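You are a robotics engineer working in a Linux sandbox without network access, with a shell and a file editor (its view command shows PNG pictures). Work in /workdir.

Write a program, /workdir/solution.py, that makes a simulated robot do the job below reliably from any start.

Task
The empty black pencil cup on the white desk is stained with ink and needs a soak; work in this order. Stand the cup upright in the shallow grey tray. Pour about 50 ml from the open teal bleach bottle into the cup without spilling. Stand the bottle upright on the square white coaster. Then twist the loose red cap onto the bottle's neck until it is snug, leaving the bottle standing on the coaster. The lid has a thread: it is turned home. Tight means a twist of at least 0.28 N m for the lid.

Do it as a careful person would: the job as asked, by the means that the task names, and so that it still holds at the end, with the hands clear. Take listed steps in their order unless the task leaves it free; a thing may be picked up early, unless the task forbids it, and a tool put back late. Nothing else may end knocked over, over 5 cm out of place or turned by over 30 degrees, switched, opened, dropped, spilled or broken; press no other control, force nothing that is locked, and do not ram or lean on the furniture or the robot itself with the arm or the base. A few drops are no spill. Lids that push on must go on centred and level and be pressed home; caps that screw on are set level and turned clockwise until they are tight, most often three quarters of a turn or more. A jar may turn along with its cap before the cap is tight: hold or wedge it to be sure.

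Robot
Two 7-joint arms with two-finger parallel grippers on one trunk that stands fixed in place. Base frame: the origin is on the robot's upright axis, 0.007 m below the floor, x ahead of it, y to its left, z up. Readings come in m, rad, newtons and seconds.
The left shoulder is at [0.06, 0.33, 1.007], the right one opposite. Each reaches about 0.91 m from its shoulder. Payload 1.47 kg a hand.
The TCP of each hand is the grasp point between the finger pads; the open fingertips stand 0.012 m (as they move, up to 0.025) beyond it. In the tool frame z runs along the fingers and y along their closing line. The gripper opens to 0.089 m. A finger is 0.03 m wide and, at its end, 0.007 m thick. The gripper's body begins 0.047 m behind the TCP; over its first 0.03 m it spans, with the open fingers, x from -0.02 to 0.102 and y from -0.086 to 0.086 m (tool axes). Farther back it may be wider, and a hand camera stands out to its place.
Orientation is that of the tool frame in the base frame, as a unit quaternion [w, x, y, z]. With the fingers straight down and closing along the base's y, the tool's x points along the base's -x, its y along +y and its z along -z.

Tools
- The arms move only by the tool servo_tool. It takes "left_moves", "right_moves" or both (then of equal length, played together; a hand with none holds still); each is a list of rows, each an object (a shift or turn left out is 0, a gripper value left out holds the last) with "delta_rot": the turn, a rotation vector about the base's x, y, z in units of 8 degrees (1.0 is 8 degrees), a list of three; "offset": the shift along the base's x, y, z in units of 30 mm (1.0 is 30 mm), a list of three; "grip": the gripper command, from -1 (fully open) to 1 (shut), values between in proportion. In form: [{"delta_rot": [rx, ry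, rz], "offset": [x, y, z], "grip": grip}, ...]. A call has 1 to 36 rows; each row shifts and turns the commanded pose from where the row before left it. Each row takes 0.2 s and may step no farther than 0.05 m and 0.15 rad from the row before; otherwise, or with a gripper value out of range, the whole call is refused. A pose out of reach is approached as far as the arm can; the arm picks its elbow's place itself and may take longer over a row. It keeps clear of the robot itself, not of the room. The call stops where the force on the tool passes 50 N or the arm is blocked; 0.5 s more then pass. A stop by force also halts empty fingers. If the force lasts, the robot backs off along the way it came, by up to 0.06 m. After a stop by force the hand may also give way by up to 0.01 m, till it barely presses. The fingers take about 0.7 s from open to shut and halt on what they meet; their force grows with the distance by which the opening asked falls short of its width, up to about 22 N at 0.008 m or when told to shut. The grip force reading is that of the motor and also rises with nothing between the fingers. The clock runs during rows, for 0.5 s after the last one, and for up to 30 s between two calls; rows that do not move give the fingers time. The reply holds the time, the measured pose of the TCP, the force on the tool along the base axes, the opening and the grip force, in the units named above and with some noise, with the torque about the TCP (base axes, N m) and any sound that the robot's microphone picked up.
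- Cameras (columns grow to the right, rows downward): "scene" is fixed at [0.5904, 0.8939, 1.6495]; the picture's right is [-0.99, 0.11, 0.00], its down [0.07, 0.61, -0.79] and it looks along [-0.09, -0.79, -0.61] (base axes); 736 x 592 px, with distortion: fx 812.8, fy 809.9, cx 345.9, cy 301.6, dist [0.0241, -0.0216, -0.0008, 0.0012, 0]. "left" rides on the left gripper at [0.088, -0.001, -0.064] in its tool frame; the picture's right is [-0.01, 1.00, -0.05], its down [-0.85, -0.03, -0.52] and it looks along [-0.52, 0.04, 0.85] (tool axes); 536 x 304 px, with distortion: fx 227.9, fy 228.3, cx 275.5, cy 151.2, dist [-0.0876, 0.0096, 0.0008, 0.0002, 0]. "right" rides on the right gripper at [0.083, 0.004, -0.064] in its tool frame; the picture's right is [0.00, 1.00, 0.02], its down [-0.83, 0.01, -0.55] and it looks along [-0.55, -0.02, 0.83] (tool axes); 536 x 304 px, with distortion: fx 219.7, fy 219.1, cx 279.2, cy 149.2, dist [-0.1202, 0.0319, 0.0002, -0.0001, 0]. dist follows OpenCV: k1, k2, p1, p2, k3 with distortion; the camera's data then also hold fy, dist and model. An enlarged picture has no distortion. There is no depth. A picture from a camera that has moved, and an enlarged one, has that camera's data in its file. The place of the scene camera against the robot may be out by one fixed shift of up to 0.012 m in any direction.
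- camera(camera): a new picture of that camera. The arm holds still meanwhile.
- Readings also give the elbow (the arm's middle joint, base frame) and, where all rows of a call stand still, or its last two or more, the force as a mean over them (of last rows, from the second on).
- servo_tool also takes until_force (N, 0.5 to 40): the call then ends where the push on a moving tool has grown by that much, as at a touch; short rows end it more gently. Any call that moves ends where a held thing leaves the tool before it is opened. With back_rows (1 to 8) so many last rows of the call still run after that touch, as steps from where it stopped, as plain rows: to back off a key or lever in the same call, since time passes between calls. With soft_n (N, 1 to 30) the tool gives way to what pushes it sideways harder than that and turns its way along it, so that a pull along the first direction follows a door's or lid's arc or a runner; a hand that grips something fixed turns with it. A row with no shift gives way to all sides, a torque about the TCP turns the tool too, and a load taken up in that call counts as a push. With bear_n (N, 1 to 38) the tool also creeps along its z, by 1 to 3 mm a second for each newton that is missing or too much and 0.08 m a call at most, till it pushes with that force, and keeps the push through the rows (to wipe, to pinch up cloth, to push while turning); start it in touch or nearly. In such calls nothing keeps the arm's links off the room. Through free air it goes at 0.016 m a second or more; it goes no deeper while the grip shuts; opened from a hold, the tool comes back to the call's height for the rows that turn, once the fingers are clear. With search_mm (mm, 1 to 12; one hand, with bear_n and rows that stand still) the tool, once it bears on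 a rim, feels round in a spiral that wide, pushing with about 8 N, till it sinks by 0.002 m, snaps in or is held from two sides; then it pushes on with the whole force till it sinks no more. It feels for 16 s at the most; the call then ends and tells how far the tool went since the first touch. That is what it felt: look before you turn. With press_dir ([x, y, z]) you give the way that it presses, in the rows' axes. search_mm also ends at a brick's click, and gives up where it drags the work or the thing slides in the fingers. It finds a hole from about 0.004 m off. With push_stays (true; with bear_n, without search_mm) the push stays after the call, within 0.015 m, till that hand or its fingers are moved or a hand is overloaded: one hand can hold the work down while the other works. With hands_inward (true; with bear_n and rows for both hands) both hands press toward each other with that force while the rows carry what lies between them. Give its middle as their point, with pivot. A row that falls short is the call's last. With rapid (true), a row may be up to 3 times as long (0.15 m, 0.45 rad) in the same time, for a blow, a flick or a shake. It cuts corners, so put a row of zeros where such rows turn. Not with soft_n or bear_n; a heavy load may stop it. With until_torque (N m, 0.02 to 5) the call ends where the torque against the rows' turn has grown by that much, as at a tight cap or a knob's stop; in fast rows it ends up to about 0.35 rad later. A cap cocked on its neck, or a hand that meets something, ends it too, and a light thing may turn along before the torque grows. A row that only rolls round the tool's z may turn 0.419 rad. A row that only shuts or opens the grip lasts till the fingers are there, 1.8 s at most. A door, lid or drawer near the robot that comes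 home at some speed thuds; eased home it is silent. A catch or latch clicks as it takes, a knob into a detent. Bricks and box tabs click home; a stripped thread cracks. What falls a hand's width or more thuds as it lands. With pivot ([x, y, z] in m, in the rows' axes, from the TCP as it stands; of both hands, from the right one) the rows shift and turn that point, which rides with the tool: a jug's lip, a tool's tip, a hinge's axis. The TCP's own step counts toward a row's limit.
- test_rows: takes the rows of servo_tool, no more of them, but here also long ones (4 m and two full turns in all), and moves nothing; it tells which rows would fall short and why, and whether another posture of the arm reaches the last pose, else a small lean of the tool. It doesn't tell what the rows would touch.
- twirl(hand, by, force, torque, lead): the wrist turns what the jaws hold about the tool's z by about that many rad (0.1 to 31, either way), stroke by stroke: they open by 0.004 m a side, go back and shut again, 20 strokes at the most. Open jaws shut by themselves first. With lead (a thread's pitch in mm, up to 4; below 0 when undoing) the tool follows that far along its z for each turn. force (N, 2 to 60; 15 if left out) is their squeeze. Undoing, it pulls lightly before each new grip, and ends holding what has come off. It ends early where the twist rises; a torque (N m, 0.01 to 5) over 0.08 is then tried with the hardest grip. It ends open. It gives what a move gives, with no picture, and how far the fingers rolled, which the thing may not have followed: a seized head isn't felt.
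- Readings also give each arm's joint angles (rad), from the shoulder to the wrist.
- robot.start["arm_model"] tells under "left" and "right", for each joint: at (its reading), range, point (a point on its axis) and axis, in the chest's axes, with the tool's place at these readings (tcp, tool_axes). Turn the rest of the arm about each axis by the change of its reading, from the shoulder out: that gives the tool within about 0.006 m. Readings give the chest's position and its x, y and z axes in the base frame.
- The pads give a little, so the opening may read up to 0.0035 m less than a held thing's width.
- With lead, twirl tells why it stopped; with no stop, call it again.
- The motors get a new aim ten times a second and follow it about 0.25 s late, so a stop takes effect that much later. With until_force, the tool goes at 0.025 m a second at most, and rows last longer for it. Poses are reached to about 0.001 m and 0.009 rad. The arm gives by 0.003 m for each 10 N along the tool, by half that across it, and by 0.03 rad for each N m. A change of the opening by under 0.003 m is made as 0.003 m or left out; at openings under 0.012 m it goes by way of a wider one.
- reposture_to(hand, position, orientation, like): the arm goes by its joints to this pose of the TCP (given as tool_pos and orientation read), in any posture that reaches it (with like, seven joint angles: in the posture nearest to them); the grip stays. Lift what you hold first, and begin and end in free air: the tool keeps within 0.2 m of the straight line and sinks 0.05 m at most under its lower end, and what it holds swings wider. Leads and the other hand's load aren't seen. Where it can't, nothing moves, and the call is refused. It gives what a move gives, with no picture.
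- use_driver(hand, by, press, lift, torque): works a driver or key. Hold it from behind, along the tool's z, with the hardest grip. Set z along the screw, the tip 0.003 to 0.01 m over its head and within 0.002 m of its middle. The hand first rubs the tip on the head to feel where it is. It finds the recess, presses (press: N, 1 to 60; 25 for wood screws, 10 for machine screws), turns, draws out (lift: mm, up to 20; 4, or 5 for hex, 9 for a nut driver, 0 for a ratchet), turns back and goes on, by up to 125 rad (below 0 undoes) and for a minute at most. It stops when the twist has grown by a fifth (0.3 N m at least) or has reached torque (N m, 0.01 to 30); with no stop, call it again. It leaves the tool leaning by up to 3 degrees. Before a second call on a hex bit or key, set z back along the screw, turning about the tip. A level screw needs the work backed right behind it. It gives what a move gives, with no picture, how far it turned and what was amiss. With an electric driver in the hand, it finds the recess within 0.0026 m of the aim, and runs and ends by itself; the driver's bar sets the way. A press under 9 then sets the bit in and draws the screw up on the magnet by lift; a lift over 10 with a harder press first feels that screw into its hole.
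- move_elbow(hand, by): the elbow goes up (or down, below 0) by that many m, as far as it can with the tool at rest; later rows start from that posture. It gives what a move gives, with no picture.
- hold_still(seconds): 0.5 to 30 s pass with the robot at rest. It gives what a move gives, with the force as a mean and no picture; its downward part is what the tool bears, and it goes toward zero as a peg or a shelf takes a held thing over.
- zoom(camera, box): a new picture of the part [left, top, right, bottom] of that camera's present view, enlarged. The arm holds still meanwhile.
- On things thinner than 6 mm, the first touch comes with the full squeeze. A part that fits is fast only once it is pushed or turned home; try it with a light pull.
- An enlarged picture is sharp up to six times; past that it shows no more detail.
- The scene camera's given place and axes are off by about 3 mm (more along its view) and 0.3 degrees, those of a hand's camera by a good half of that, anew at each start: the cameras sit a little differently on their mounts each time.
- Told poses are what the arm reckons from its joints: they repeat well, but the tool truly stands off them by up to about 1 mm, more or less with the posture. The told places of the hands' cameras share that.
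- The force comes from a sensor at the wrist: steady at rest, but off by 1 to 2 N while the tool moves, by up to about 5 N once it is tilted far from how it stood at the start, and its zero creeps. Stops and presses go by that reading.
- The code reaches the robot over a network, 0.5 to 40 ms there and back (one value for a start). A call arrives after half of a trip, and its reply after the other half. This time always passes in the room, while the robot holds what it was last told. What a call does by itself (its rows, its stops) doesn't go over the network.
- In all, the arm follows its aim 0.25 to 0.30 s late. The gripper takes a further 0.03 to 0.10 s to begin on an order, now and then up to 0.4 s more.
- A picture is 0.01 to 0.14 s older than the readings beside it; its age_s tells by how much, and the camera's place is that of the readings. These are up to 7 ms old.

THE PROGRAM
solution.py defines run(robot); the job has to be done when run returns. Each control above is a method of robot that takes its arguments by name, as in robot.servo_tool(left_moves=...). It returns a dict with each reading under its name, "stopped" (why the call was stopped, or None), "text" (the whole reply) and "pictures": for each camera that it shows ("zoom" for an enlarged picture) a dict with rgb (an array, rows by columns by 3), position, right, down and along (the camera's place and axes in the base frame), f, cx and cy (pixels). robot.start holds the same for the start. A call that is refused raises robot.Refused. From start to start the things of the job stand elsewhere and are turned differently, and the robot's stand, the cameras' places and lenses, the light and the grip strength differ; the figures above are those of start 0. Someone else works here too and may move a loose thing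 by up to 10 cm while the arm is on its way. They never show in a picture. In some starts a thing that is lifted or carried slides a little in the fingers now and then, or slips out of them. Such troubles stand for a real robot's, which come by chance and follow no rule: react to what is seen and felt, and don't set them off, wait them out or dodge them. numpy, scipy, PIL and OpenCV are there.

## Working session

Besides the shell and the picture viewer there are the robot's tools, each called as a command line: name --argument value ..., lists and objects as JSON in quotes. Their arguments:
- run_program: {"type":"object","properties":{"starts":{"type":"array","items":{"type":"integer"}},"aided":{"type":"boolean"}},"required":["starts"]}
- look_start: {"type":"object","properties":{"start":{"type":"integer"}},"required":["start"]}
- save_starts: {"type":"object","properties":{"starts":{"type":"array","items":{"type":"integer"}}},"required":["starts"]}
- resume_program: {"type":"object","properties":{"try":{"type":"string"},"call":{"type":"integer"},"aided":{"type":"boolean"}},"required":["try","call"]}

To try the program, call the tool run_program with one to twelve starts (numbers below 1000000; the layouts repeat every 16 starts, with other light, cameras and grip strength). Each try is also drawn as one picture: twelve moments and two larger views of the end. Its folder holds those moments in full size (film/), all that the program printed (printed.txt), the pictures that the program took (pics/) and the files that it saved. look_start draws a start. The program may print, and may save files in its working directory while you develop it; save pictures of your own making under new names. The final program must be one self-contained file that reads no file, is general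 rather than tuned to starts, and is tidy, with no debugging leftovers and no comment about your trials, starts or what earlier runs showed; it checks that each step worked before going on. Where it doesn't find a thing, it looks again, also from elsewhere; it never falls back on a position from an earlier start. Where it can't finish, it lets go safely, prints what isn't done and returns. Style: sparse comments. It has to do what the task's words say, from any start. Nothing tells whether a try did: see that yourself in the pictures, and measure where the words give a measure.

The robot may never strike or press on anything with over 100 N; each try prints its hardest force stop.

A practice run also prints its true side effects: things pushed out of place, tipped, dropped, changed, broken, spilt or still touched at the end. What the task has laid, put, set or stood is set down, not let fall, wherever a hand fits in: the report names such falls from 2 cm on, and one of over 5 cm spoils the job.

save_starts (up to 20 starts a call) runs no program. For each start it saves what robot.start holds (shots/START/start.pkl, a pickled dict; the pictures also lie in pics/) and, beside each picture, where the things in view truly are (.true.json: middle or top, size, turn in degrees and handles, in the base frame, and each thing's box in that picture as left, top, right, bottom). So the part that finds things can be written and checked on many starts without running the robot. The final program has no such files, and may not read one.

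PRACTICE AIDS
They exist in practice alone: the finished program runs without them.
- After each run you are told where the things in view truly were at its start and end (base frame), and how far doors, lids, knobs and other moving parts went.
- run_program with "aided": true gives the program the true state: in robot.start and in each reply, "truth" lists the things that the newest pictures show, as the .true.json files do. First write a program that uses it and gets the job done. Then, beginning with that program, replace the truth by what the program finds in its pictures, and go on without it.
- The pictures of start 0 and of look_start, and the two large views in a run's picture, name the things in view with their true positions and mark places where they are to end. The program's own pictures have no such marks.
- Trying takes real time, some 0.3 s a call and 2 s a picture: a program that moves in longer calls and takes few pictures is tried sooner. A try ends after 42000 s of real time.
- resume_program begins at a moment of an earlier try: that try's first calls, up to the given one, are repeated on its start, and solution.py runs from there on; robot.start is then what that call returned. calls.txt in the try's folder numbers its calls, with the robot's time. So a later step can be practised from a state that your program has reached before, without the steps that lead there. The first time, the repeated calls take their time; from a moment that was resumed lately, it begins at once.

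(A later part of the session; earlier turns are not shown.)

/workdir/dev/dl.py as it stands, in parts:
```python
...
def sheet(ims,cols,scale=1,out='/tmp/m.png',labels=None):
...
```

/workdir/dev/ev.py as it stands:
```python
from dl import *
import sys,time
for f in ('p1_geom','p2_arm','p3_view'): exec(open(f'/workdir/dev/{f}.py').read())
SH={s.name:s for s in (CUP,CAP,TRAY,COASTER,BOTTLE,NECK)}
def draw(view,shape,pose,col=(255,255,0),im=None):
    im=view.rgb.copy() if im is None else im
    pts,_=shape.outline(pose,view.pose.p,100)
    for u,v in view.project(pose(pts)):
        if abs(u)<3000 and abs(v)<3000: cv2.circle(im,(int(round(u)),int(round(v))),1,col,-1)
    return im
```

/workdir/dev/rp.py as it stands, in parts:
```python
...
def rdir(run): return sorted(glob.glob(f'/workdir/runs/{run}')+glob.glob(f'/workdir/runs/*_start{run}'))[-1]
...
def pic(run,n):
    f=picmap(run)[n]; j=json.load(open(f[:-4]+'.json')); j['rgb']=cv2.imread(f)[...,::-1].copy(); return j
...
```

run_program --starts '[28,25,27,29,18,20,21,23]' --aided true

```text
start 28: the program ran to its end; ended at 257 s after 217 calls; force stops 0; side effects: none; picture: runs/029_start28/film.png
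truly, at the start (base frame, m): pencil cup middle [0.792, 0.247, 0.803], turned -87.0 degrees; stone tray middle [0.606, 0.221, 0.766], turned -86.0 degrees; bleach bottle middle [0.648, -0.008, 0.887], turned 112.0 degrees; transfer coaster middle [0.601, -0.135, 0.759], turned -88.0 degrees
truly, at the end (base frame, m): pencil cup middle [0.607, 0.221, 0.807], turned -88.0 degrees; stone tray middle [0.606, 0.221, 0.766], turned -86.0 degrees; bleach bottle middle [0.603, -0.138, 0.894], turned 158.0 degrees; transfer coaster middle [0.601, -0.135, 0.759], turned -88.0 degrees; lid middle [0.603, -0.138, 1.015], turned -40.0 degrees; book middle [0.634, -0.3, 0.76], turned -87.0 degrees; cd player stop button middle [0.744, 0.037, 0.859], slid to -0.0 (shut 0.0, open 0.003); book middle [0.713, -0.289, 0.79], turned -85.0 degrees; book middle [0.704, -0.299, 0.774], turned -95.0 degrees; cd player skip button middle [0.743, 0.121, 0.859], slid to -0.0 (shut 0.0, open 0.003); cd player play button middle [0.742, 0.147, 0.859], slid to -0.0 (shut 0.0, open 0.003); cd player middle [0.812, 0.087, 0.812], turned -89.0 degrees; cd player lid middle [0.825, 0.088, 0.886], turned to -0.0 degrees (shut 0.0, open 85.0)
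truly, parts that move: cd player stop button slides from 0 (shut) to 3 (open) mm: -0 at the start, -0 to -0 on the way, -0 at the end; cd player skip button slides from 0 (shut) to 3 (open) mm: -0 at the start, -0 to -0 on the way, -0 at the end; cd player lid turns from 0 (shut) to 85 (open) degrees: -0 at the start, -0 to -0 on the way, -0 at the end; cd player play button slides from 0 (shut) to 3 (open) mm: -0 at the start, -0 to -0 on the way, -0 at the end; desk lamp power switch turns from 0 (shut) to 50 (open) degrees: -0 at the start, -0 to -0 on the way, -0 at the end; desk drawer slides from 0 (shut) to 300 (open) mm: 0 at the start, 0 to 0 on the way, 0 at the end; soap dispenser pump slides from 0 (shut) to 13 (open) mm: -0 at the start, -0 to -0 on the way, -0 at the end; shampoo pump bottle pump slides from 0 (shut) to 13 (open) mm: -0 at the start, -0 to -0 on the way, -0 at the end
[217] Done; the cup holds about 52 ml.

start 25: the program ran to its end; ended at 269 s after 229 calls; force stops 0; side effects: none; picture: runs/029_start25/film.png
truly, at the start (base frame, m): pencil cup middle [0.808, 0.151, 0.798], turned -100.0 degrees; stone tray middle [0.607, 0.197, 0.76], turned -68.0 degrees; bleach bottle middle [0.602, -0.099, 0.882], turned 119.0 degrees; transfer coaster middle [0.564, -0.2, 0.754], turned 167.0 degrees
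truly, at the end (base frame, m): pencil cup middle [0.61, 0.191, 0.802], turned -98.0 degrees; stone tray middle [0.607, 0.197, 0.76], turned -68.0 degrees; bleach bottle middle [0.565, -0.202, 0.889], turned 159.0 degrees; transfer coaster middle [0.564, -0.2, 0.754], turned 167.0 degrees; lid middle [0.565, -0.202, 1.01], turned -33.0 degrees; cd player stop button middle [0.73, -0.055, 0.854], slid to -0.0 (shut 0.0, open 0.003); book middle [0.659, -0.36, 0.754], turned -136.0 degrees; cd player skip button middle [0.735, 0.029, 0.854], slid to -0.0 (shut 0.0, open 0.003); cd player play button middle [0.737, 0.055, 0.854], slid to -0.0 (shut 0.0, open 0.003); book middle [0.706, -0.412, 0.768], turned -144.0 degrees; book middle [0.72, -0.413, 0.784], turned -134.0 degrees; cd player middle [0.802, -0.009, 0.807], turned -94.0 degrees; cd player lid middle [0.816, -0.01, 0.88], turned to -0.0 degrees (shut 0.0, open 85.0)
truly, parts that move: cd player stop button slides from 0 (shut) to 3 (open) mm: -0 at the start, -0 to -0 on the way, -0 at the end; cd player skip button slides from 0 (shut) to 3 (open) mm: -0 at the start, -0 to -0 on the way, -0 at the end; cd player play button slides from 0 (shut) to 3 (open) mm: -0 at the start, -0 to -0 on the way, -0 at the end; cd player lid turns from 0 (shut) to 85 (open) degrees: -0 at the start, -0 to -0 on the way, -0 at the end; desk lamp power switch turns from 0 (shut) to 50 (open) degrees: -0 at the start, -0 to -0 on the way, -0 at the end; desk drawer slides from 0 (shut) to 300 (open) mm: 0 at the start, 0 to 0 on the way, 0 at the end; soap dispenser pump slides from 0 (shut) to 13 (open) mm: -0 at the start, -0 to -0 on the way, -0 at the end; alarm clock hour button slides from 0 (shut) to 3 (open) mm: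 -0 at the start, -0 to -0 on the way, -0 at the end
[229] Done; the cup holds about 49 ml.

start 27: the program ran to its end; ended at 353 s after 304 calls; force stops 1, the hardest at 55 N; side effects: bleach bottle is still touched; bleach bottle/cap is still touched; picture: runs/029_start27/film.png
truly, at the start (base frame, m): pencil cup middle [0.813, 0.197, 0.793], turned -91.0 degrees; stone tray middle [0.602, 0.142, 0.755], turned -82.0 degrees; bleach bottle middle [0.597, -0.055, 0.877], turned 62.0 degrees; transfer coaster middle [0.602, -0.166, 0.749], turned -83.0 degrees
truly, at the end (base frame, m): pencil cup middle [0.604, 0.144, 0.797], turned -92.0 degrees; stone tray middle [0.602, 0.142, 0.755], turned -82.0 degrees; bleach bottle middle [0.617, -0.171, 0.887], turned -11.0 degrees; transfer coaster middle [0.602, -0.166, 0.749], turned -83.0 degrees; lid middle [0.715, -0.164, 0.966], turned -13.0 degrees; cd player stop button middle [0.747, -0.001, 0.849], slid to -0.0 (shut 0.0, open 0.003); book middle [0.717, -0.326, 0.779], turned -71.0 degrees; cd player lid middle [0.83, 0.047, 0.876], turned to -0.0 degrees (shut 0.0, open 85.0); book middle [0.71, -0.338, 0.763], turned -81.0 degrees; book middle [0.642, -0.356, 0.749], turned -73.0 degrees; cd player skip button middle [0.748, 0.083, 0.849], slid to -0.0 (shut 0.0, open 0.003); cd player middle [0.817, 0.048, 0.802], turned -91.0 degrees; cd player play button middle [0.749, 0.109, 0.849], slid to -0.0 (shut 0.0, open 0.003); alarm clock hour button middle [0.822, -0.497, 0.804], slid to -0.0 (shut 0.0, open 0.003); alarm clock alarm switch middle [0.865, -0.507, 0.815], turned to 0.0 degrees (shut 0.0, open 50.0); alarm clock minute button middle [0.819, -0.529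, 0.804], slid to -0.0 (shut 0.0, open 0.003)
truly, parts that move: cd player stop button slides from 0 (shut) to 3 (open) mm: -0 at the start, -0 to -0 on the way, -0 at the end; cd player skip button slides from 0 (shut) to 3 (open) mm: -0 at the start, -0 to -0 on the way, -0 at the end; cd player lid turns from 0 (shut) to 85 (open) degrees: -0 at the start, -0 to -0 on the way, -0 at the end; cd player play button slides from 0 (shut) to 3 (open) mm: -0 at the start, -0 to -0 on the way, -0 at the end; desk lamp power switch turns from 0 (shut) to 50 (open) degrees: -0 at the start, -0 to -0 on the way, -0 at the end; desk drawer slides from 0 (shut) to 300 (open) mm: 0 at the start, 0 to 0 on the way, 0 at the end; soap dispenser pump slides from 0 (shut) to 13 (open) mm: -0 at the start, -0 to -0 on the way, -0 at the end; alarm clock hour button slides from 0 (shut) to 3 (open) mm: -0 at the start, -0 to -0 on the way, -0 at the end
[151] Setback: the right arm did not arrive (stopped in row 8 (right hand): the held thing left the tool; the commanded pose is now the measured one).
[170] Setback: the hand met something on its way to the cap.
[187] Setback: the hand met something on its way to the cap.
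[204] Setback: the hand met something on its way to the cap.
[250] Setback: the bottle is no longer where it was.
[257] Setback: the bottle is no longer where it was.
[271] Setback: the cap did not go onto the neck.
[285] Setback: the cap did not go onto the neck.
[299] Setback: the cap did not go onto the neck.
[302] Setback: the right arm did not arrive (stopped in row 11 (right hand): the force on the tool passed its limit at 55 N (the readings are from after the stop); the commanded pose is now the measured one).
[304] Not done: twist the cap tight; leave the bottle standing on the coaster.

start 29: the program ran to its end; ended at 294 s after 253 calls; force stops 0; side effects: none; picture: runs/029_start29/film.png
truly, at the start (base frame, m): pencil cup middle [0.807, 0.194, 0.796], turned -103.0 degrees; stone tray middle [0.627, 0.136, 0.758], turned -87.0 degrees; bleach bottle middle [0.645, -0.054, 0.88], turned 72.0 degrees; transfer coaster middle [0.667, -0.168, 0.752], turned 108.0 degrees
truly, at the end (base frame, m): pencil cup middle [0.629, 0.138, 0.8], turned -107.0 degrees; stone tray middle [0.627, 0.136, 0.758], turned -87.0 degrees; bleach bottle middle [0.667, -0.169, 0.887], turned -9.0 degrees; transfer coaster middle [0.668, -0.167, 0.752], turned 108.0 degrees; lid middle [0.667, -0.169, 1.008], turned -49.0 degrees; cd player stop button middle [0.746, -0.013, 0.852], slid to -0.0 (shut 0.0, open 0.003); book middle [0.715, -0.322, 0.782], turned -73.0 degrees; book middle [0.639, -0.35, 0.752], turned -75.0 degrees; cd player skip button middle [0.748, 0.071, 0.852], slid to -0.0 (shut 0.0, open 0.003); book middle [0.708, -0.334, 0.766], turned -83.0 degrees; cd player play button middle [0.749, 0.097, 0.852], slid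 to -0.0 (shut 0.0, open 0.003); cd player lid middle [0.83, 0.035, 0.879], turned to -0.0 degrees (shut 0.0, open 85.0); cd player middle [0.816, 0.035, 0.805], turned -91.0 degrees
truly, parts that move: cd player stop button slides from 0 (shut) to 3 (open) mm: -0 at the start, -0 to -0 on the way, -0 at the end; cd player skip button slides from 0 (shut) to 3 (open) mm: -0 at the start, -0 to -0 on the way, -0 at the end; cd player lid turns from 0 (shut) to 85 (open) degrees: -0 at the start, -0 to -0 on the way, -0 at the end; cd player play button slides from 0 (shut) to 3 (open) mm: -0 at the start, -0 to -0 on the way, -0 at the end; desk lamp power switch turns from 0 (shut) to 50 (open) degrees: -0 at the start, -0 to -0 on the way, -0 at the end; desk drawer slides from 0 (shut) to 300 (open) mm: 0 at the start, 0 to 0 on the way, 0 at the end; soap dispenser pump slides from 0 (shut) to 13 (open) mm: -0 at the start, -0 to -0 on the way, -0 at the end; alarm clock hour button slides from 0 (shut) to 3 (open) mm: -0 at the start, -0 to -0 on the way, -0 at the end
[253] Done; the cup holds about 55 ml.

start 18: the program ran to its end; ended at 251 s after 204 calls; force stops 0; side effects: none; picture: runs/029_start18/film.png
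truly, at the start (base frame, m): pencil cup middle [0.825, 0.224, 0.807], turned -89.0 degrees; stone tray middle [0.634, 0.159, 0.77], turned -90.0 degrees; bleach bottle middle [0.602, -0.031, 0.891], turned -66.0 degrees; transfer coaster middle [0.677, -0.143, 0.763], turned 90.0 degrees
truly, at the end (base frame, m): pencil cup middle [0.636, 0.161, 0.811], turned -91.0 degrees; stone tray middle [0.634, 0.159, 0.77], turned -90.0 degrees; bleach bottle middle [0.674, -0.146, 0.898], turned -14.0 degrees; transfer coaster middle [0.677, -0.143, 0.763], turned 90.0 degrees; lid middle [0.674, -0.146, 1.019], turned 25.0 degrees; cd player stop button middle [0.766, 0.019, 0.863], slid to -0.0 (shut 0.0, open 0.003); book middle [0.675, -0.335, 0.764], turned -84.0 degrees; book middle [0.754, -0.32, 0.794], turned -82.0 degrees; cd player skip button middle [0.765, 0.103, 0.863], slid to -0.0 (shut 0.0, open 0.003); book middle [0.745, -0.33, 0.778], turned -92.0 degrees; cd player play button middle [0.765, 0.129, 0.863], slid to -0.0 (shut 0.0, open 0.003); cd player lid middle [0.848, 0.07, 0.89], turned to -0.0 degrees (shut 0.0, open 85.0); cd player middle [0.835, 0.07, 0.816], turned -89.0 degrees
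truly, parts that move: cd player stop button slides from 0 (shut) to 3 (open) mm: -0 at the start, -0 to -0 on the way, -0 at the end; cd player skip button slides from 0 (shut) to 3 (open) mm: -0 at the start, -0 to -0 on the way, -0 at the end; cd player play button slides from 0 (shut) to 3 (open) mm: -0 at the start, -0 to -0 on the way, -0 at the end; cd player lid turns from 0 (shut) to 85 (open) degrees: -0 at the start, -0 to -0 on the way, -0 at the end; desk lamp power switch turns from 0 (shut) to 50 (open) degrees: -0 at the start, -0 to -0 on the way, -0 at the end; desk drawer slides from 0 (shut) to 300 (open) mm: 0 at the start, 0 to 0 on the way, 0 at the end; soap dispenser pump slides from 0 (shut) to 13 (open) mm: -0 at the start, -0 to -0 on the way, -0 at the end; shampoo pump bottle pump slides from 0 (shut) to 13 (open) mm: -0 at the start, -0 to -0 on the way, -0 at the end
[204] Done; the cup holds about 50 ml.

start 20: the program ran to its end; ended at 257 s after 220 calls; force stops 0; side effects: desk lamp tipped; desk lamp was pushed out of place; picture: runs/029_start20/film.png
truly, at the start (base frame, m): pencil cup middle [0.784, 0.159, 0.805], turned -104.0 degrees; stone tray middle [0.601, 0.097, 0.768], turned -88.0 degrees; bleach bottle middle [0.58, -0.079, 0.889], turned 93.0 degrees; transfer coaster middle [0.587, -0.185, 0.761], turned -90.0 degrees
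truly, at the end (base frame, m): pencil cup middle [0.584, 0.089, 0.809], turned -102.0 degrees; stone tray middle [0.584, 0.087, 0.768], turned -82.0 degrees; bleach bottle middle [0.587, -0.188, 0.896], turned 160.0 degrees; transfer coaster middle [0.587, -0.185, 0.761], turned -89.0 degrees; lid middle [0.587, -0.188, 1.017], turned -54.0 degrees; cd player stop button middle [0.705, -0.071, 0.861], slid to -0.0 (shut 0.0, open 0.003); cd player skip button middle [0.697, 0.013, 0.861], slid to -0.0 (shut 0.0, open 0.003); cd player play button middle [0.694, 0.039, 0.861], slid to -0.0 (shut 0.0, open 0.003); book middle [0.599, -0.37, 0.762], turned -101.0 degrees; book middle [0.679, -0.378, 0.792], turned -99.0 degrees; book middle [0.667, -0.386, 0.776], turned -109.0 degrees; cd player middle [0.769, -0.014, 0.814], turned -84.0 degrees; cd player lid middle [0.782, -0.013, 0.888], turned to -0.0 degrees (shut 0.0, open 85.0); desk lamp power switch middle [0.666, 0.243, 0.888], turned to 0.1 degrees (shut 0.0, open 50.0)
truly, parts that move: cd player stop button slides from 0 (shut) to 3 (open) mm: -0 at the start, -0 to -0 on the way, -0 at the end; cd player skip button slides from 0 (shut) to 3 (open) mm: -0 at the start, -0 to -0 on the way, -0 at the end; cd player lid turns from 0 (shut) to 85 (open) degrees: -0 at the start, -0 to -0 on the way, -0 at the end; cd player play button slides from 0 (shut) to 3 (open) mm: -0 at the start, -0 to -0 on the way, -0 at the end; desk lamp power switch turns from 0 (shut) to 50 (open) degrees: -0 at the start, -0 to 0.1 on the way, 0.1 at the end; desk drawer slides from 0 (shut) to 300 (open) mm: 0 at the start, 0 to 0 on the way, 0 at the end; soap dispenser pump slides from 0 (shut) to 13 (open) mm: -0 at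 the start, -0 to -0 on the way, -0 at the end; shampoo pump bottle pump slides from 0 (shut) to 13 (open) mm: -0 at the start, -0 to -0 on the way, -0 at the end
[20] Setback: the cup is no longer where it was.
[220] Done; the cup holds about 58 ml.

start 21: the program ran to its end; ended at 210 s after 243 calls; force stops 1, the hardest at 66 N; side effects: bleach bottle is still touched; bleach bottle/cap is still touched; picture: runs/029_start21/film.png
truly, at the start (base frame, m): pencil cup middle [0.755, 0.152, 0.797], turned -101.0 degrees; stone tray middle [0.596, 0.078, 0.759], turned -86.0 degrees; bleach bottle middle [0.545, -0.094, 0.881], turned 36.0 degrees; transfer coaster middle [0.571, -0.212, 0.753], turned -103.0 degrees; shampoo pump bottle pump middle [0.743, 0.582, 0.877], slid to -0.0 (shut 0.0, open 0.013); soap dispenser pump middle [0.7, 0.502, 0.837], slid to -0.0 (shut 0.0, open 0.013); headset middle [0.563, 0.522, 0.759], turned -82.0 degrees; sleeve pack middle [0.673, 0.612, 0.746], turned -80.0 degrees; felt pen middle [0.578, 0.658, 0.689], turned -90.0 degrees; felt pen middle [0.578, 0.672, 0.689], turned -90.0 degrees
truly, at the end (base frame, m): pencil cup middle [0.594, 0.079, 0.801], turned -102.0 degrees; stone tray middle [0.596, 0.078, 0.759], turned -86.0 degrees; bleach bottle middle [0.598, -0.201, 0.891], turned -4.0 degrees; transfer coaster middle [0.571, -0.211, 0.753], turned -103.0 degrees; lid middle [0.586, -0.223, 0.987], turned -78.0 degrees; cd player stop button middle [0.712, -0.051, 0.853], slid to -0.0 (shut 0.0, open 0.003); book middle [0.6, -0.386, 0.753], turned -88.0 degrees; book middle [0.68, -0.376, 0.783], turned -86.0 degrees; cd player skip button middle [0.712, 0.033,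 0.853], slid to -0.0 (shut 0.0, open 0.003); book middle [0.67, -0.386, 0.767], turned -96.0 degrees; cd player play button middle [0.712, 0.059, 0.853], slid to -0.0 (shut 0.0, open 0.003); cd player lid middle [0.795, 0.0, 0.88], turned to -0.0 degrees (shut 0.0, open 85.0); cd player middle [0.781, 0.0, 0.806], turned -90.0 degrees; alarm clock hour button middle [0.797, -0.533, 0.808], slid to -0.0 (shut 0.0, open 0.003); alarm clock minute button middle [0.782, -0.561, 0.808], slid to -0.0 (shut 0.0, open 0.003)
truly, parts that move: shampoo pump bottle pump slides from 0 (shut) to 13 (open) mm: -0 at the start, -0 to -0 on the way, -0 at the end; soap dispenser pump slides from 0 (shut) to 13 (open) mm: -0 at the start, -0 to -0 on the way, -0 at the end; cd player stop button slides from 0 (shut) to 3 (open) mm: -0 at the start, -0 to -0 on the way, -0 at the end; cd player skip button slides from 0 (shut) to 3 (open) mm: -0 at the start, -0 to -0 on the way, -0 at the end; cd player play button slides from 0 (shut) to 3 (open) mm: -0 at the start, -0 to -0 on the way, -0 at the end; cd player lid turns from 0 (shut) to 85 (open) degrees: -0 at the start, -0 to -0 on the way, -0 at the end; desk lamp power switch turns from 0 (shut) to 50 (open) degrees: -0 at the start, -0 to -0 on the way, -0 at the end; desk drawer slides from 0 (shut) to 300 (open) mm: 0 at the start, 0 to 0 on the way, 0 at the end
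[210] Setback: the bottle is no longer where it was.
[217] Setback: the bottle is no longer where it was.
[224] Setback: the bottle is no longer where it was.
[231] Setback: the bottle is no longer where it was.
[238] Setback: the bottle is no longer where it was.
[241] Setback: the right arm did not arrive (stopped in row 9 (right hand): the force on the tool passed its limit at 66 N (the readings are from after the stop); the commanded pose is now the measured one).
[243] Not done: twist the cap tight; leave the bottle standing on the coaster.

start 23: the program ran to its end; ended at 76 s after 75 calls; force stops 0; side effects: desk lamp tipped; desk lamp was pushed out of place; picture: runs/029_start23/film.png
truly, at the start (base frame, m): pencil cup middle [0.776, 0.228, 0.802], turned -84.0 degrees; stone tray middle [0.599, 0.135, 0.764], turned -79.0 degrees; bleach bottle middle [0.558, -0.04, 0.886], turned 18.0 degrees; transfer coaster middle [0.638, -0.159, 0.758], turned -75.0 degrees
truly, at the end (base frame, m): pencil cup middle [0.814, 0.217, 0.802], turned -73.0 degrees; stone tray middle [0.595, 0.133, 0.764], turned -77.0 degrees; bleach bottle middle [0.558, -0.04, 0.886], turned 18.0 degrees; transfer coaster middle [0.638, -0.159, 0.758], turned -75.0 degrees; desk lamp middle [0.763, 0.323, 0.825], turned -66.0 degrees; desk lamp power switch middle [0.633, 0.307, 0.884], turned to 0.0 degrees (shut 0.0, open 50.0); cd player play button middle [0.72, 0.102, 0.858], slid to -0.0 (shut 0.0, open 0.003); cd player skip button middle [0.723, 0.076, 0.858], slid to -0.0 (shut 0.0, open 0.003); cd player lid middle [0.808, 0.049, 0.885], turned to -0.0 degrees (shut 0.0, open 85.0); cd player middle [0.794, 0.048, 0.811], turned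 -85.0 degrees; cd player stop button middle [0.73, -0.008, 0.858], slid to -0.0 (shut 0.0, open 0.003); desk drawer middle [0.652, 0.246, 0.643], slid to 0.0 (shut 0.0, open 0.3); soap dispenser pump middle [0.697, 0.572, 0.842], slid to -0.0 (shut 0.0, open 0.013); sleeve pack middle [0.83, 0.565, 0.773], turned -85.0 degrees; soap dispenser middle [0.7, 0.563, 0.754], turned -69.0 degrees; shampoo pump bottle pump middle [0.739, 0.653, 0.882], slid to -0.0 (shut 0.0, open 0.013)
truly, parts that move: cd player stop button slides from 0 (shut) to 3 (open) mm: -0 at the start, -0 to -0 on the way, -0 at the end; cd player skip button slides from 0 (shut) to 3 (open) mm: -0 at the start, -0 to -0 on the way, -0 at the end; cd player lid turns from 0 (shut) to 85 (open) degrees: -0 at the start, -0 to -0 on the way, -0 at the end; cd player play button slides from 0 (shut) to 3 (open) mm: -0 at the start, -0 to -0 on the way, -0 at the end; desk lamp power switch turns from 0 (shut) to 50 (open) degrees: -0 at the start, -0 to -0 on the way, 0 at the end; desk drawer slides from 0 (shut) to 300 (open) mm: 0 at the start, 0 to 0 on the way, 0 at the end; soap dispenser pump slides from 0 (shut) to 13 (open) mm: -0 at the start, -0 to -0 on the way, -0 at the end; shampoo pump bottle pump slides from 0 (shut) to 13 (open) mm: -0 at the start, -0 to -0 on the way, -0 at the end
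[22] Setback: the cup is no longer where it was.
[48] Setback: the cup did not come down where expected.
[54] Setback: the cup did not come down where expected.
[63] Setback: the cup did not come down where expected.
[69] Setback: the cup did not come down where expected.
[75] Not done: stand the cup in the tray; pour 50 ml into the cup; stand the bottle on the coaster; twist the cap tight; leave the bottle standing on the coaster.
```

```bash
cd /workdir/dev; for r in 20 23; do echo == $r; sed -n '/^12 /,/^26 /p' ../runs/029_start$r/log.txt | sed -E 's/place_cup>take_cup//; s/yaw -?[0-9]+ tilt [0-9./]+//g' | tr -s ' ' | cut -c1-150; done
```

```text
== 20
12 17.8 reposture_to [0.4995, 0.2601, 1.1506] open 0.0887 F [0.0, -0.4, 0.4] 
13 camera left >look
 fit#20 cup share 0.88 [0.7827 0.1573 0.7591] d [ 2.7 -2.8 -1.3] ERR [-1.3 -1.7 1.6] 
 fit#21 cup share 0.36 [0.6119 0.6078 0.7605] d [1.9 7.7 0.1] ERR [-172.1 448.8 3. ] 
 fit#22 cup share 0.89 [0.783 0.1572 0.7589] d [-22. 7.1 -1.5] ERR [-1. -1.8 1.4] 
 fit#23 cup share 0.30 [0.6006 0.5921 0.7602] d [ 0.6 -3. -0.1] ERR [-183.4 433.1 2.7] 
14 zoom left >look
 fit#24 cup share 0.77 [0.7828 0.1581 0.7596] d [0.1 0.9 0.5] ERR [-1.2 -0.9 2.1] 
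15 18.9 right=1 [0.5482, -0.0872, 1.1637] open 0.0887 F [0.2, 0.4, 0.1] >watch
16 20.1 left=1 [0.4997, 0.26, 1.15] open 0.022 F [0.27, -0.19, 0.12] 
17 22.6 left=9 [0.6715, 0.1746, 0.9261] open 0.0217 F [0.4, -0.2, 0.0] >approach
18 zoom left >approach>confirm>look
 fit#27 cup share 0.84 [0.7823 0.1583 0.7595] d [-0.5 0.1 -0.8] ERR [-1.7 -0.7 2. ] 
19 23.6 left=2 [0.7261, 0.1858, 0.8913] open 0.0217 F [0.6, -0.4, 0.4] >approach
 TRUE moved pencil cup [0.828, 0.162, 0.805] -104.0 0
20 zoom left >approach>confirm>look
 fit#30 cup share 0.72 [0.8107 0.1596 0.7594] d [28.5 1.3 -0.9] ERR [-17.3 -2.4 1.9] 
 fit#31 cup share 0.42 [0.7778 0.1513 0.7598] d [-4.4 -7. -0.6] ERR [-50.2 -10.7 2.3] 
 fit#32 cup share 0.20 [0.7826 0.1578 0.7597] d [ 0.3 -0.5 -0.6] ERR [-45.4 -4.2 2.2] 
PRINT Setback: the cup is no longer where it was.
21 24.7 hold_still seconds=0.5 [0.7255, 0.1858, 0.8908] open 0.0217 F [0.43, -0.27, 0.05] recover
 TRUE moved pencil cup [0.839, 0.162, 0.805] -104.0 0
22 25.7 hold_still seconds=0.5 [0.7256, 0.1858, 0.8908] open 0.0217 F [0.44, -0.26, 0.07] recover
23 26.4 left=1 [0.7256, 0.1858, 0.8908] open 0.0217 F [0.44, -0.27, 0.06] recover
24 27.9 left=4 [0.6718, 0.1747, 0.9254] open 0.0217 F [0.6, -0.3, -0.2] recover
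25 28.8 right=1 [0.528, -0.0857, 1.1628] open 0.0887 F [0.2, 0.0, -0.1] >watch
26 zoom right >find>look
== 23
12 18.2 reposture_to [0.4995, 0.2603, 1.15] open 0.0888 F [-0.5, 0.2, -0.9] 
13 camera left >look
 fit#20 cup share 0.93 [0.7764 0.2274 0.7548] d [ 1.4 -2.9 -3.3] ERR [ 0.4 -0.6 0.3] 
 fit#21 cup share 0.35 [0.5668 0.6509 0.7578] d [-3.2 0.6 -0.3] ERR [-209.2 422.9 3.3] 
 fit#22 cup share 0.93 [0.7764 0.2274 0.7548] d [ 1.4 -7.9 -3.3] ERR [ 0.4 -0.6 0.3] 
 fit#23 cup share 0.37 [0.5595 0.6371 0.7581] d [-0.5 6.8 -0. ] ERR [-216.5 409.1 3.6] 
14 zoom left >look
 fit#24 cup share 0.79 [0.7761 0.2282 0.756 ] d [-0.3 0.8 1.1] ERR [0.1 0.2 1.5] 
15 19.6 right=2 [0.5469, -0.0622, 1.1602] open 0.0888 F [-0.7, -0.5, 1.1] >watch
16 21.0 left=1 [0.4998, 0.26, 1.1496] open 0.0216 F [-0.49, 0.18, -0.75] 
17 23.5 left=9 [0.6658, 0.2453, 0.9232] open 0.0216 F [-0.3, 0.4, -0.8] >approach
18 zoom left >approach>confirm>look
 fit#27 cup share 0.81 [0.7737 0.227 0.7561] d [-2.4 -1.2 -2. ] ERR [-2.3 -1. 1.6] 
19 24.6 left=2 [0.7171, 0.2538, 0.8902] open 0.0216 F [-0.6, 0.4, -0.7] >approach
 TRUE moved pencil cup [0.83, 0.235, 0.802] -83.0 0
20 zoom left >approach>confirm>look
 fit#30 cup share 0.42 [0.7782 0.2215 0.7562] d [ 4.5 -5.5 -1.8] ERR [-51.8 -13.5 1.7] 
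 fit#31 cup share 0.42 [0.7794 0.2218 0.7562] d [ 5.7 -5.2 -1.8] ERR [-50.6 -13.2 1.7] 
 fit#32 cup share 0.21 [0.7734 0.224 0.7563] d [-0.3 -3. -1.8] ERR [-56.6 -11. 1.8] 
21 camera left >approach>confirm>look
 fit#33 cup share 0.75 [0.8293 0.2345 0.7552] d [ 0.7 -2.5 -2.9] ERR [-0.7 -0.5 0.7] 
 fit#35 cup share 0.47 [0.9048 0.2229 0.755 ] d [ 6.1 -4.2 -3.1] ERR [ 74.8 -12.1 0.5] 
 fit#36 cup share 0.47 [0.8942 0.2486 0.7552] d [ 0.6 -3.4 -2.9] ERR [64.2 13.6 0.7] 
22 zoom left >approach>confirm>look
 fit#37 cup share 0.71 [0.8284 0.2344 0.7556] d [-0.9 -0.1 0.4] ERR [-1.6 -0.6 1.1] 
PRINT Setback: the cup is no longer where it was.
23 26.0 hold_still seconds=0.5 [0.7166, 0.2541, 0.8901] open 0.0216 F [-0.78, 0.45, -0.99] recover
24 27.0 hold_still seconds=0.5 [0.7167, 0.2541, 0.8901] open 0.0216 F [-0.79, 0.46, -0.99] recover
25 27.8 left=1 [0.7166, 0.2541, 0.8901] open 0.0216 F [-0.82, 0.46, -0.99] recover
26 29.3 left=4 [0.6617, 0.243, 0.9241] open 0.0216 F [-0.7, 0.4, -0.9] recover
```

```bash
cd /workdir/dev && for r in 20 23; do echo == $r; sed -n '/^29 /,/^44 /p' ../runs/029_start$r/log.txt | grep -v "fit#" | sed -E 's/place_cup>take_cup//; s/yaw -?[0-9]+ tilt [0-9./]+//g' | tr -s ' ' | cut -c1-130; done; python3 rp.py 3 .85 23:13 21 32 34 37 m5
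```

```text
== 20
29 32.3 right=1 [0.5485, -0.0874, 1.164] open 0.0887 F [0.0, -0.3, 0.2] >watch
30 33.1 left=1 [0.4995, 0.2599, 1.1508] open 0.0217 F [0.18, -0.27, 0.05] 
31 35.8 left=10 [0.7258, 0.1769, 0.9265] open 0.0217 F [0.4, -0.2, 0.1] >approach
32 zoom left >approach>confirm>look
33 37.6 left=2 [0.7797, 0.1895, 0.8908] open 0.0217 F [0.4, -0.4, 0.0] >approach
 TRUE moved desk lamp[0.241, 0.144, 0.319] [0.761, 0.22, 0.917] -85.0 0
 TRUE moved desk lamp power switchNone [0.703, 0.261, 0.792] 0 0
34 zoom left >approach>confirm>look
35 38.6 left=1 [0.7841, 0.1901, 0.8888] open 0.0217 F [0.4, -0.3, -0.1] >approach
36 43.4 left=17 until_force=5 [0.8253, 0.1996, 0.8615] open 0.0217 F [0.3, -0.4, 0.2] >approach
37 zoom left >approach>confirm>look
38 44.4 left=1 [0.8252, 0.1997, 0.8614] open 0.0077 F [0.32, -0.29, 0.14] 
39 46.4 left=7 [0.7656, 0.1936, 0.9014] open 0.0071 F [1.2, 0.6, -11.2] 
 TRUE moved pencil cup [0.779, 0.156, 0.846] -106.0 2
 TRUE moved stone tray [0.587, 0.088, 0.768] -83.0 0
 TRUE moved desk lamp[0.241, 0.144, 0.319] [0.715, 0.206, 0.931] -92.0 9
 TRUE moved desk lamp power switchNone [0.646, 0.242, 0.81] 0 0
40 zoom left place_cup>check_load
41 zoom right place_cup>find>look
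42 49.3 left=11 [0.5821, 0.1291, 0.8964] open 0.0068 F [0.4, -0.4, -1.6] place_cup
 TRUE moved pencil cup [0.599, 0.092, 0.84] -102.0 3
 TRUE moved stone tray [0.584, 0.087, 0.768] -82.0 0
 TRUE moved desk lamp power switchNone [0.668, 0.243, 0.889] 0 0
 TRUE moved cd player play buttonNone [0.694, 0.039, 0.861] 0 0
 TRUE moved cd player skip buttonNone [0.697, 0.013, 0.861] 0 0
 TRUE moved cd player stop buttonNone [0.705, -0.071, 0.861] 0 0
 TRUE moved desk lamp[0.241, 0.144, 0.319] [0.794, 0.21, 0.829] -89.0 90
 TRUE moved cd player lidNone [0.782, -0.013, 0.888] 0 0
 TRUE moved cd player[0.195, 0.165, 0.113] [0.769, -0.014, 0.814] -84.0 0
43 zoom left place_cup>check_load
44 zoom right place_cup>find>look
== 23
29 32.7 left=8 [0.5001, 0.2593, 1.1503] open 0.0216 F [-0.4, 0.4, -0.5] 
30 zoom left >look
31 33.8 right=2 [0.5469, -0.0611, 1.161] open 0.0888 F [-0.7, -0.3, 1.2] >watch
32 34.5 left=1 [0.5004, 0.2595, 1.1503] open 0.0216 F [-0.48, 0.34, -0.77] 
33 37.0 left=9 [0.7175, 0.2528, 0.9236] open 0.0216 F [-0.8, 0.5, -0.8] >approach
34 zoom left >approach>confirm>look
35 38.1 left=2 [0.7709, 0.2625, 0.8897] open 0.0216 F [-0.6, 0.4, -1.0] >approach
 TRUE moved desk lamp[0.241, 0.144, 0.319] [0.753, 0.286, 0.914] -77.0 0
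 TRUE moved desk lamp power switchNone [0.689, 0.317, 0.789] 0 0
36 zoom left >approach>confirm>look
37 39.1 left=1 [0.7801, 0.2618, 0.8849] open 0.0216 F [-0.9, 0.3, -1.1] >approach
38 43.0 left=17 until_force=5 [0.8232, 0.2722, 0.8601] open 0.0216 F [-0.8, 0.6, -1.0] >approach
39 zoom left >approach>confirm>look
40 44.1 left=1 [0.823, 0.2724, 0.8601] open 0.0064 F [-0.93, 0.43, -0.72] 
 TRUE moved pencil cup [0.836, 0.234, 0.803] -75.0 1
41 46.1 left=7 [0.7625, 0.2662, 0.9] open 0.0064 F [-0.4, 0.5, -11.7] 
 TRUE moved pencil cup [0.776, 0.228, 0.843] -75.0 1
 TRUE moved stone tray [0.595, 0.132, 0.764] -77.0 0
 TRUE moved desk lamp[0.241, 0.144, 0.319] [0.699, 0.27, 0.93] -83.0 13
 TRUE moved desk lamp power switchNone [0.617, 0.294, 0.814] 0 0
42 zoom left place_cup>check_load
43 zoom right place_cup>find>look
44 49.3 left=12 [0.5823, 0.1742, 0.8982] open 0.0064 F [0.3, 1.9, -12.3] place_cupTraceback (most recent call last):
  File "/workdir/dev/rp.py", line 21, in <module>
    else: ims.append(pic(run,int(a))['rgb']); lab.append(f'{run} {a}')
                     ~~~^^^^^^^^^^^^
  File "/workdir/dev/rp.py", line 11, in pic
    f=picmap(run)[n]; j=json.load(open(f[:-4]+'.json')); j['rgb']=cv2.imread(f)[...,::-1].copy(); return j
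      ~~~~~~~~~~~^^^
KeyError: 32
```

```bash
cd /workdir/dev && ls ../runs/029_start23/film; python3 - <<'E'
from rp import *
fs=sorted(glob.glob(rdir('23')+'/film/*'))
ims=[pic('23',n)['rgb'] for n in (13,21,43)]
ims+=[cv2.resize(cv2.imread(fs[k])[40:344,300:700,::-1],(536,407)) for k in (5,6,7)]
sheet(ims,3,.92)
E
```

```text
00_0s.png
01_5s.png
02_18s.png
03_23s.png
04_29s.png
05_35s.png
06_49s.png
07_55s.png
08_60s.png
09_65s.png
10_76s.png
11_76s.png
```

View /tmp/m.png

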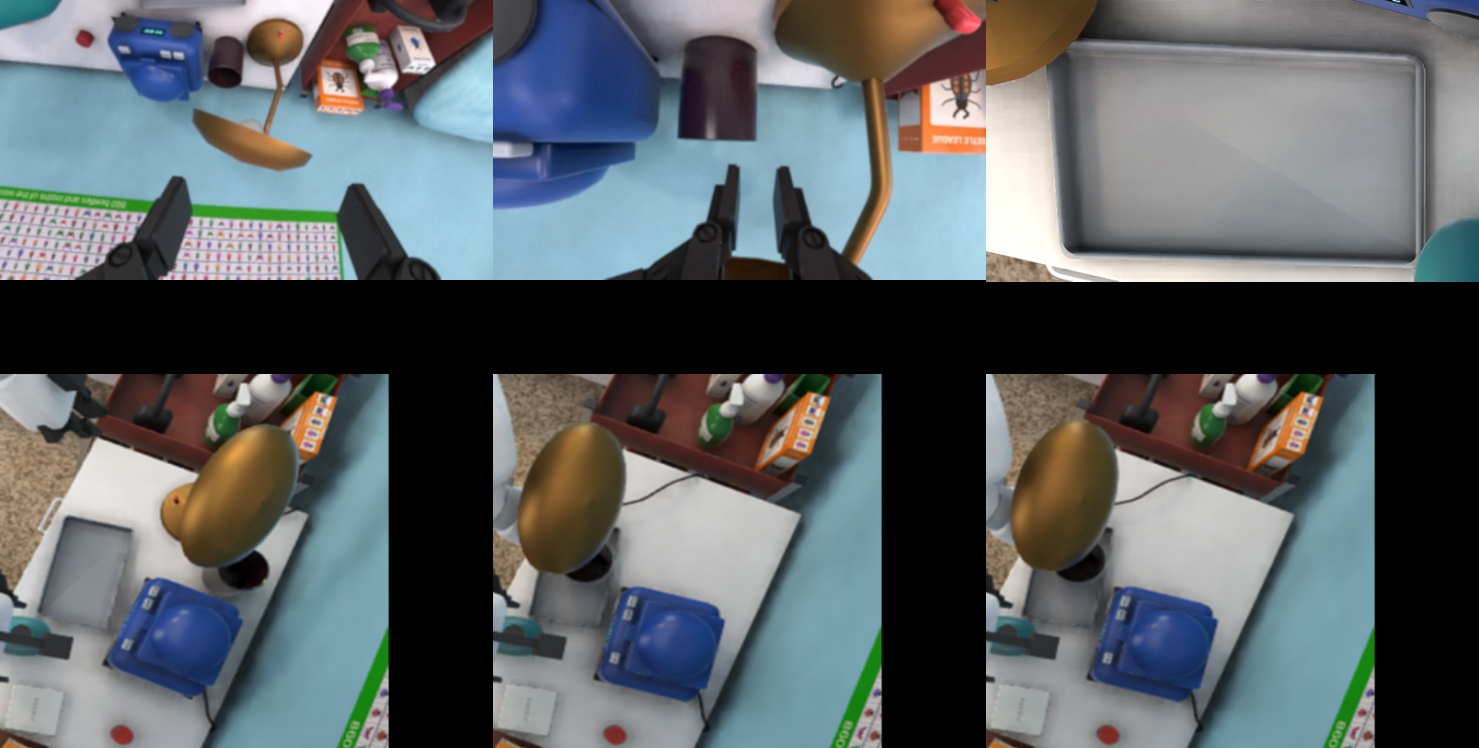

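```bash
cd /workdir/dev
sed -n '/^200 /,/^211 /p' ../runs/029_start21/log.txt | sed -E 's/close_bottle>//; s/stand_bottle>//' | tr -s ' ' | cut -c1-150 | grep -v "coaster share"; echo; sed -n '/^150 /,/^170 /p' ../runs/029_start27/log.txt | sed -E 's/stand_bottle>take_cap//' | tr -s ' ' | cut -c1-130 | grep -E "TRUE|fit#|until"; grep -E "TRUE moved lid|PRINT" ../runs/029_start27/log.txt | tr -s ' ' | cut -c1-70 | sed -n 2,22p
```

```text
200 zoom right check_coaster
201 zoom right find>look
 fit#207 bottle share 0.43 [ 0.5679 -0.2081 0.7548] yaw -29 tilt 0.0 d [-2.1 1.6 -0.4] ERR [-2.1 2.9 -1.7] yaw -3 tilt 0.0/0
202 camera right find>look
 fit#210 bottle share 0.43 [ 0.5688 -0.2082 0.755 ] yaw 38 tilt 0.0 d [-1.3 -3.5 -0.3] ERR [-1.2 2.8 -1.5] yaw 64 tilt 0.0/0
 fit#211 bottle share 0.24 [ 0.57 -0.3667 0.7552] yaw 4 tilt 0.0 d [ 4.9 2.9 -0. ] ERR [ -0. -155.7 -1.3] yaw 30 tilt 0.0/0
 fit#212 bottle share 0.29 [ 0.5857 -0.1636 0.755 ] yaw 54 tilt 0.0 d [-4.4 -3.9 -0.3] ERR [15.7 47.4 -1.5] yaw 80 tilt 0.0/0
 fit#213 bottle share 0.10 [ 0.548 -0.238 0.7553] yaw 149 tilt 0.0 d [-2. 1.7 0. ] ERR [-22. -27. -1.2] yaw -5 tilt 0.0/0
203 zoom right find>look
 fit#214 bottle share 0.44 [ 0.5678 -0.2081 0.755 ] yaw 25 tilt 0.0 d [-0.9 0.1 0. ] ERR [-2.2 2.9 -1.5] yaw 51 tilt 0.0/0
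204 zoom right find>look
 fit#217 bottle share 0.22 [ 0.5846 -0.1642 0.7549] yaw 49 tilt 0.0 d [-1.1 -0.7 -0.1] ERR [14.6 46.8 -1.6] yaw 75 tilt 0.0/0
205 187.1 left=1 [0.5705, -0.2148, 0.9015] open 0.0673 F [-0.48, 0.41, -0.04] close_bottle
 TRUE moved bleach bottle [0.569, -0.214, 0.888] -28.0 1
206 188.7 right=5 [0.5034, -0.2237, 1.0807] open 0.0353 F [0.1, -0.3, -0.2] seat_cap
 TRUE moved lid [0.511, -0.222, 1.063] -71.0 0
207 zoom right seat_cap>confirm>look
 fit#220 bottle share 0.27 [ 0.566 -0.2058 0.7553] yaw 23 tilt 0.0 d [-1.8 2.3 0.1] ERR [-3. 8.2 -1.2] yaw 51 tilt 0.0/1
 fit#222 bottle share 0.33 [ 0.5671 -0.206 0.7555] yaw 38 tilt 0.0 d [-0.8 2.1 0.3] ERR [-1.9 8. -1. ] yaw 66 tilt 0.0/1
208 camera right seat_cap>confirm>look
 fit#223 bottle share 0.37 [ 0.5607 -0.2138 0.7558] yaw 68 tilt 0.0 d [-7.1 -0.7 0.5] ERR [-8.3 0.2 -0.7] yaw -84 tilt 0.0/1
 fit#224 bottle share 0.22 [ 0.5566 -0.298 0.755 ] yaw 90 tilt 0.0 d [-1.2 5.1 -0.3] ERR [-12.4 -84. -1.5] yaw -62 tilt 0.0/1
 fit#225 bottle share 0.13 [ 0.5863 -0.3695 0.7554] yaw 62 tilt 0.0 d [-1.5 3.6 0.1] ERR [ 17.3 -155.5 -1.1] yaw 90 tilt 0.0/1
 fit#226 bottle share 0.26 [ 0.549 -0.2832 0.7547] yaw 117 tilt 0.0 d [-3.9 -0.1 -0.5] ERR [-20. -69.2 -1.8] yaw -35 tilt 0.0/1
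209 zoom right seat_cap>confirm>look
 fit#227 bottle share 0.35 [ 0.5589 -0.215 0.7563] yaw 70 tilt 0.0 d [-1.8 -1.3 0.5] ERR [-10.1 -1. -0.2] yaw -82 tilt 0.0/1
210 zoom right seat_cap>confirm>look
 fit#230 bottle share 0.24 [ 0.556 -0.2992 0.7546] yaw 86 tilt 0.0 d [-0.6 -1.2 -0.3] ERR [-13. -85.2 -1.9] yaw -66 tilt 0.0/1
PRINT Setback: the bottle is no longer where it was.
211 190.2 hold_still seconds=0.5 [0.5705, -0.2148, 0.9015] open 0.0673 F [-0.37, 0.44, -0.12] recover

 TRUE moved lid [0.795, -0.076, 0.76] 1.0 179
 fit#148 cap share 0.00 [ 0.7797 -0.1237 0.7455] yaw -0 tilt 0.0 d [0. 0. 0.] 
 fit#151 cap share 0.95 [ 0.7949 -0.0721 0.7453] yaw 1 tilt 0.0 d [ 0.2 1.5 -0.3] 
 fit#153 cap share 0.25 [ 0.6842 -0.2545 0.7455] yaw 0 tilt 0.0 d [ 9.4 -0.9 -0. ] 
 fit#154 cap share 0.25 [ 0.6904 -0.2527 0.7455] yaw 0 tilt 0.0 d [ 5.6 -4.1 -0. ] 
 fit#155 cap share 0.90 [ 0.7942 -0.0734 0.7456] yaw -0 tilt 0.0 d [-0.7 -1.3 0.4] 
 fit#158 cap share 0.96 [ 0.7937 -0.074 0.7459] yaw -1 tilt 0.0 d [-0.5 -0.6 0.4] 
 fit#161 cap share 0.82 [ 0.7931 -0.0761 0.7463] yaw -2 tilt 0.0 d [-0.6 -2.1 0.8] 
 fit#164 cap share 1.00 [ 0.7926 -0.076 0.7477] yaw -3 tilt 0.0 d [-0.5 0.2 2.2] 
170 177.6 right=14 until_force=5 [0.7848, -0.0899, 0.7842] open 0.0519 F [-0.5, -0.9, -0.5] STOP stopped in row 13 (right hand): t
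PRINT Setback: the right arm did not arrive (stopped in row 8 (right h
PRINT Setback: the hand met something on its way to the cap.
PRINT Setback: the hand met something on its way to the cap.
PRINT Setback: the hand met something on its way to the cap.
 TRUE moved lid [0.749, -0.15, 0.869] 1.0 180
 TRUE moved lid [0.549, -0.202, 1.119] -53.0 164
 TRUE moved lid [0.55, -0.326, 1.119] -60.0 164
 TRUE moved lid [0.545, -0.181, 1.06] -42.0 180
PRINT Setback: the bottle is no longer where it was.
PRINT Setback: the bottle is no longer where it was.
 TRUE moved lid [0.603, -0.165, 1.046] -42.0 179
 TRUE moved lid [0.603, -0.164, 1.034] -42.0 178
 TRUE moved lid [0.604, -0.164, 1.03] -42.0 178
 TRUE moved lid [0.609, -0.163, 1.03] -41.0 180
 TRUE moved lid [0.603, -0.166, 1.05] -41.0 180
PRINT Setback: the cap did not go onto the neck.
 TRUE moved lid [0.545, -0.183, 1.054] -42.0 179
 TRUE moved lid [0.602, -0.167, 1.045] -42.0 180
 TRUE moved lid [0.601, -0.168, 1.033] -42.0 180
 TRUE moved lid [0.602, -0.167, 1.03] -41.0 179
 TRUE moved lid [0.608, -0.168, 1.03] -41.0 180
```

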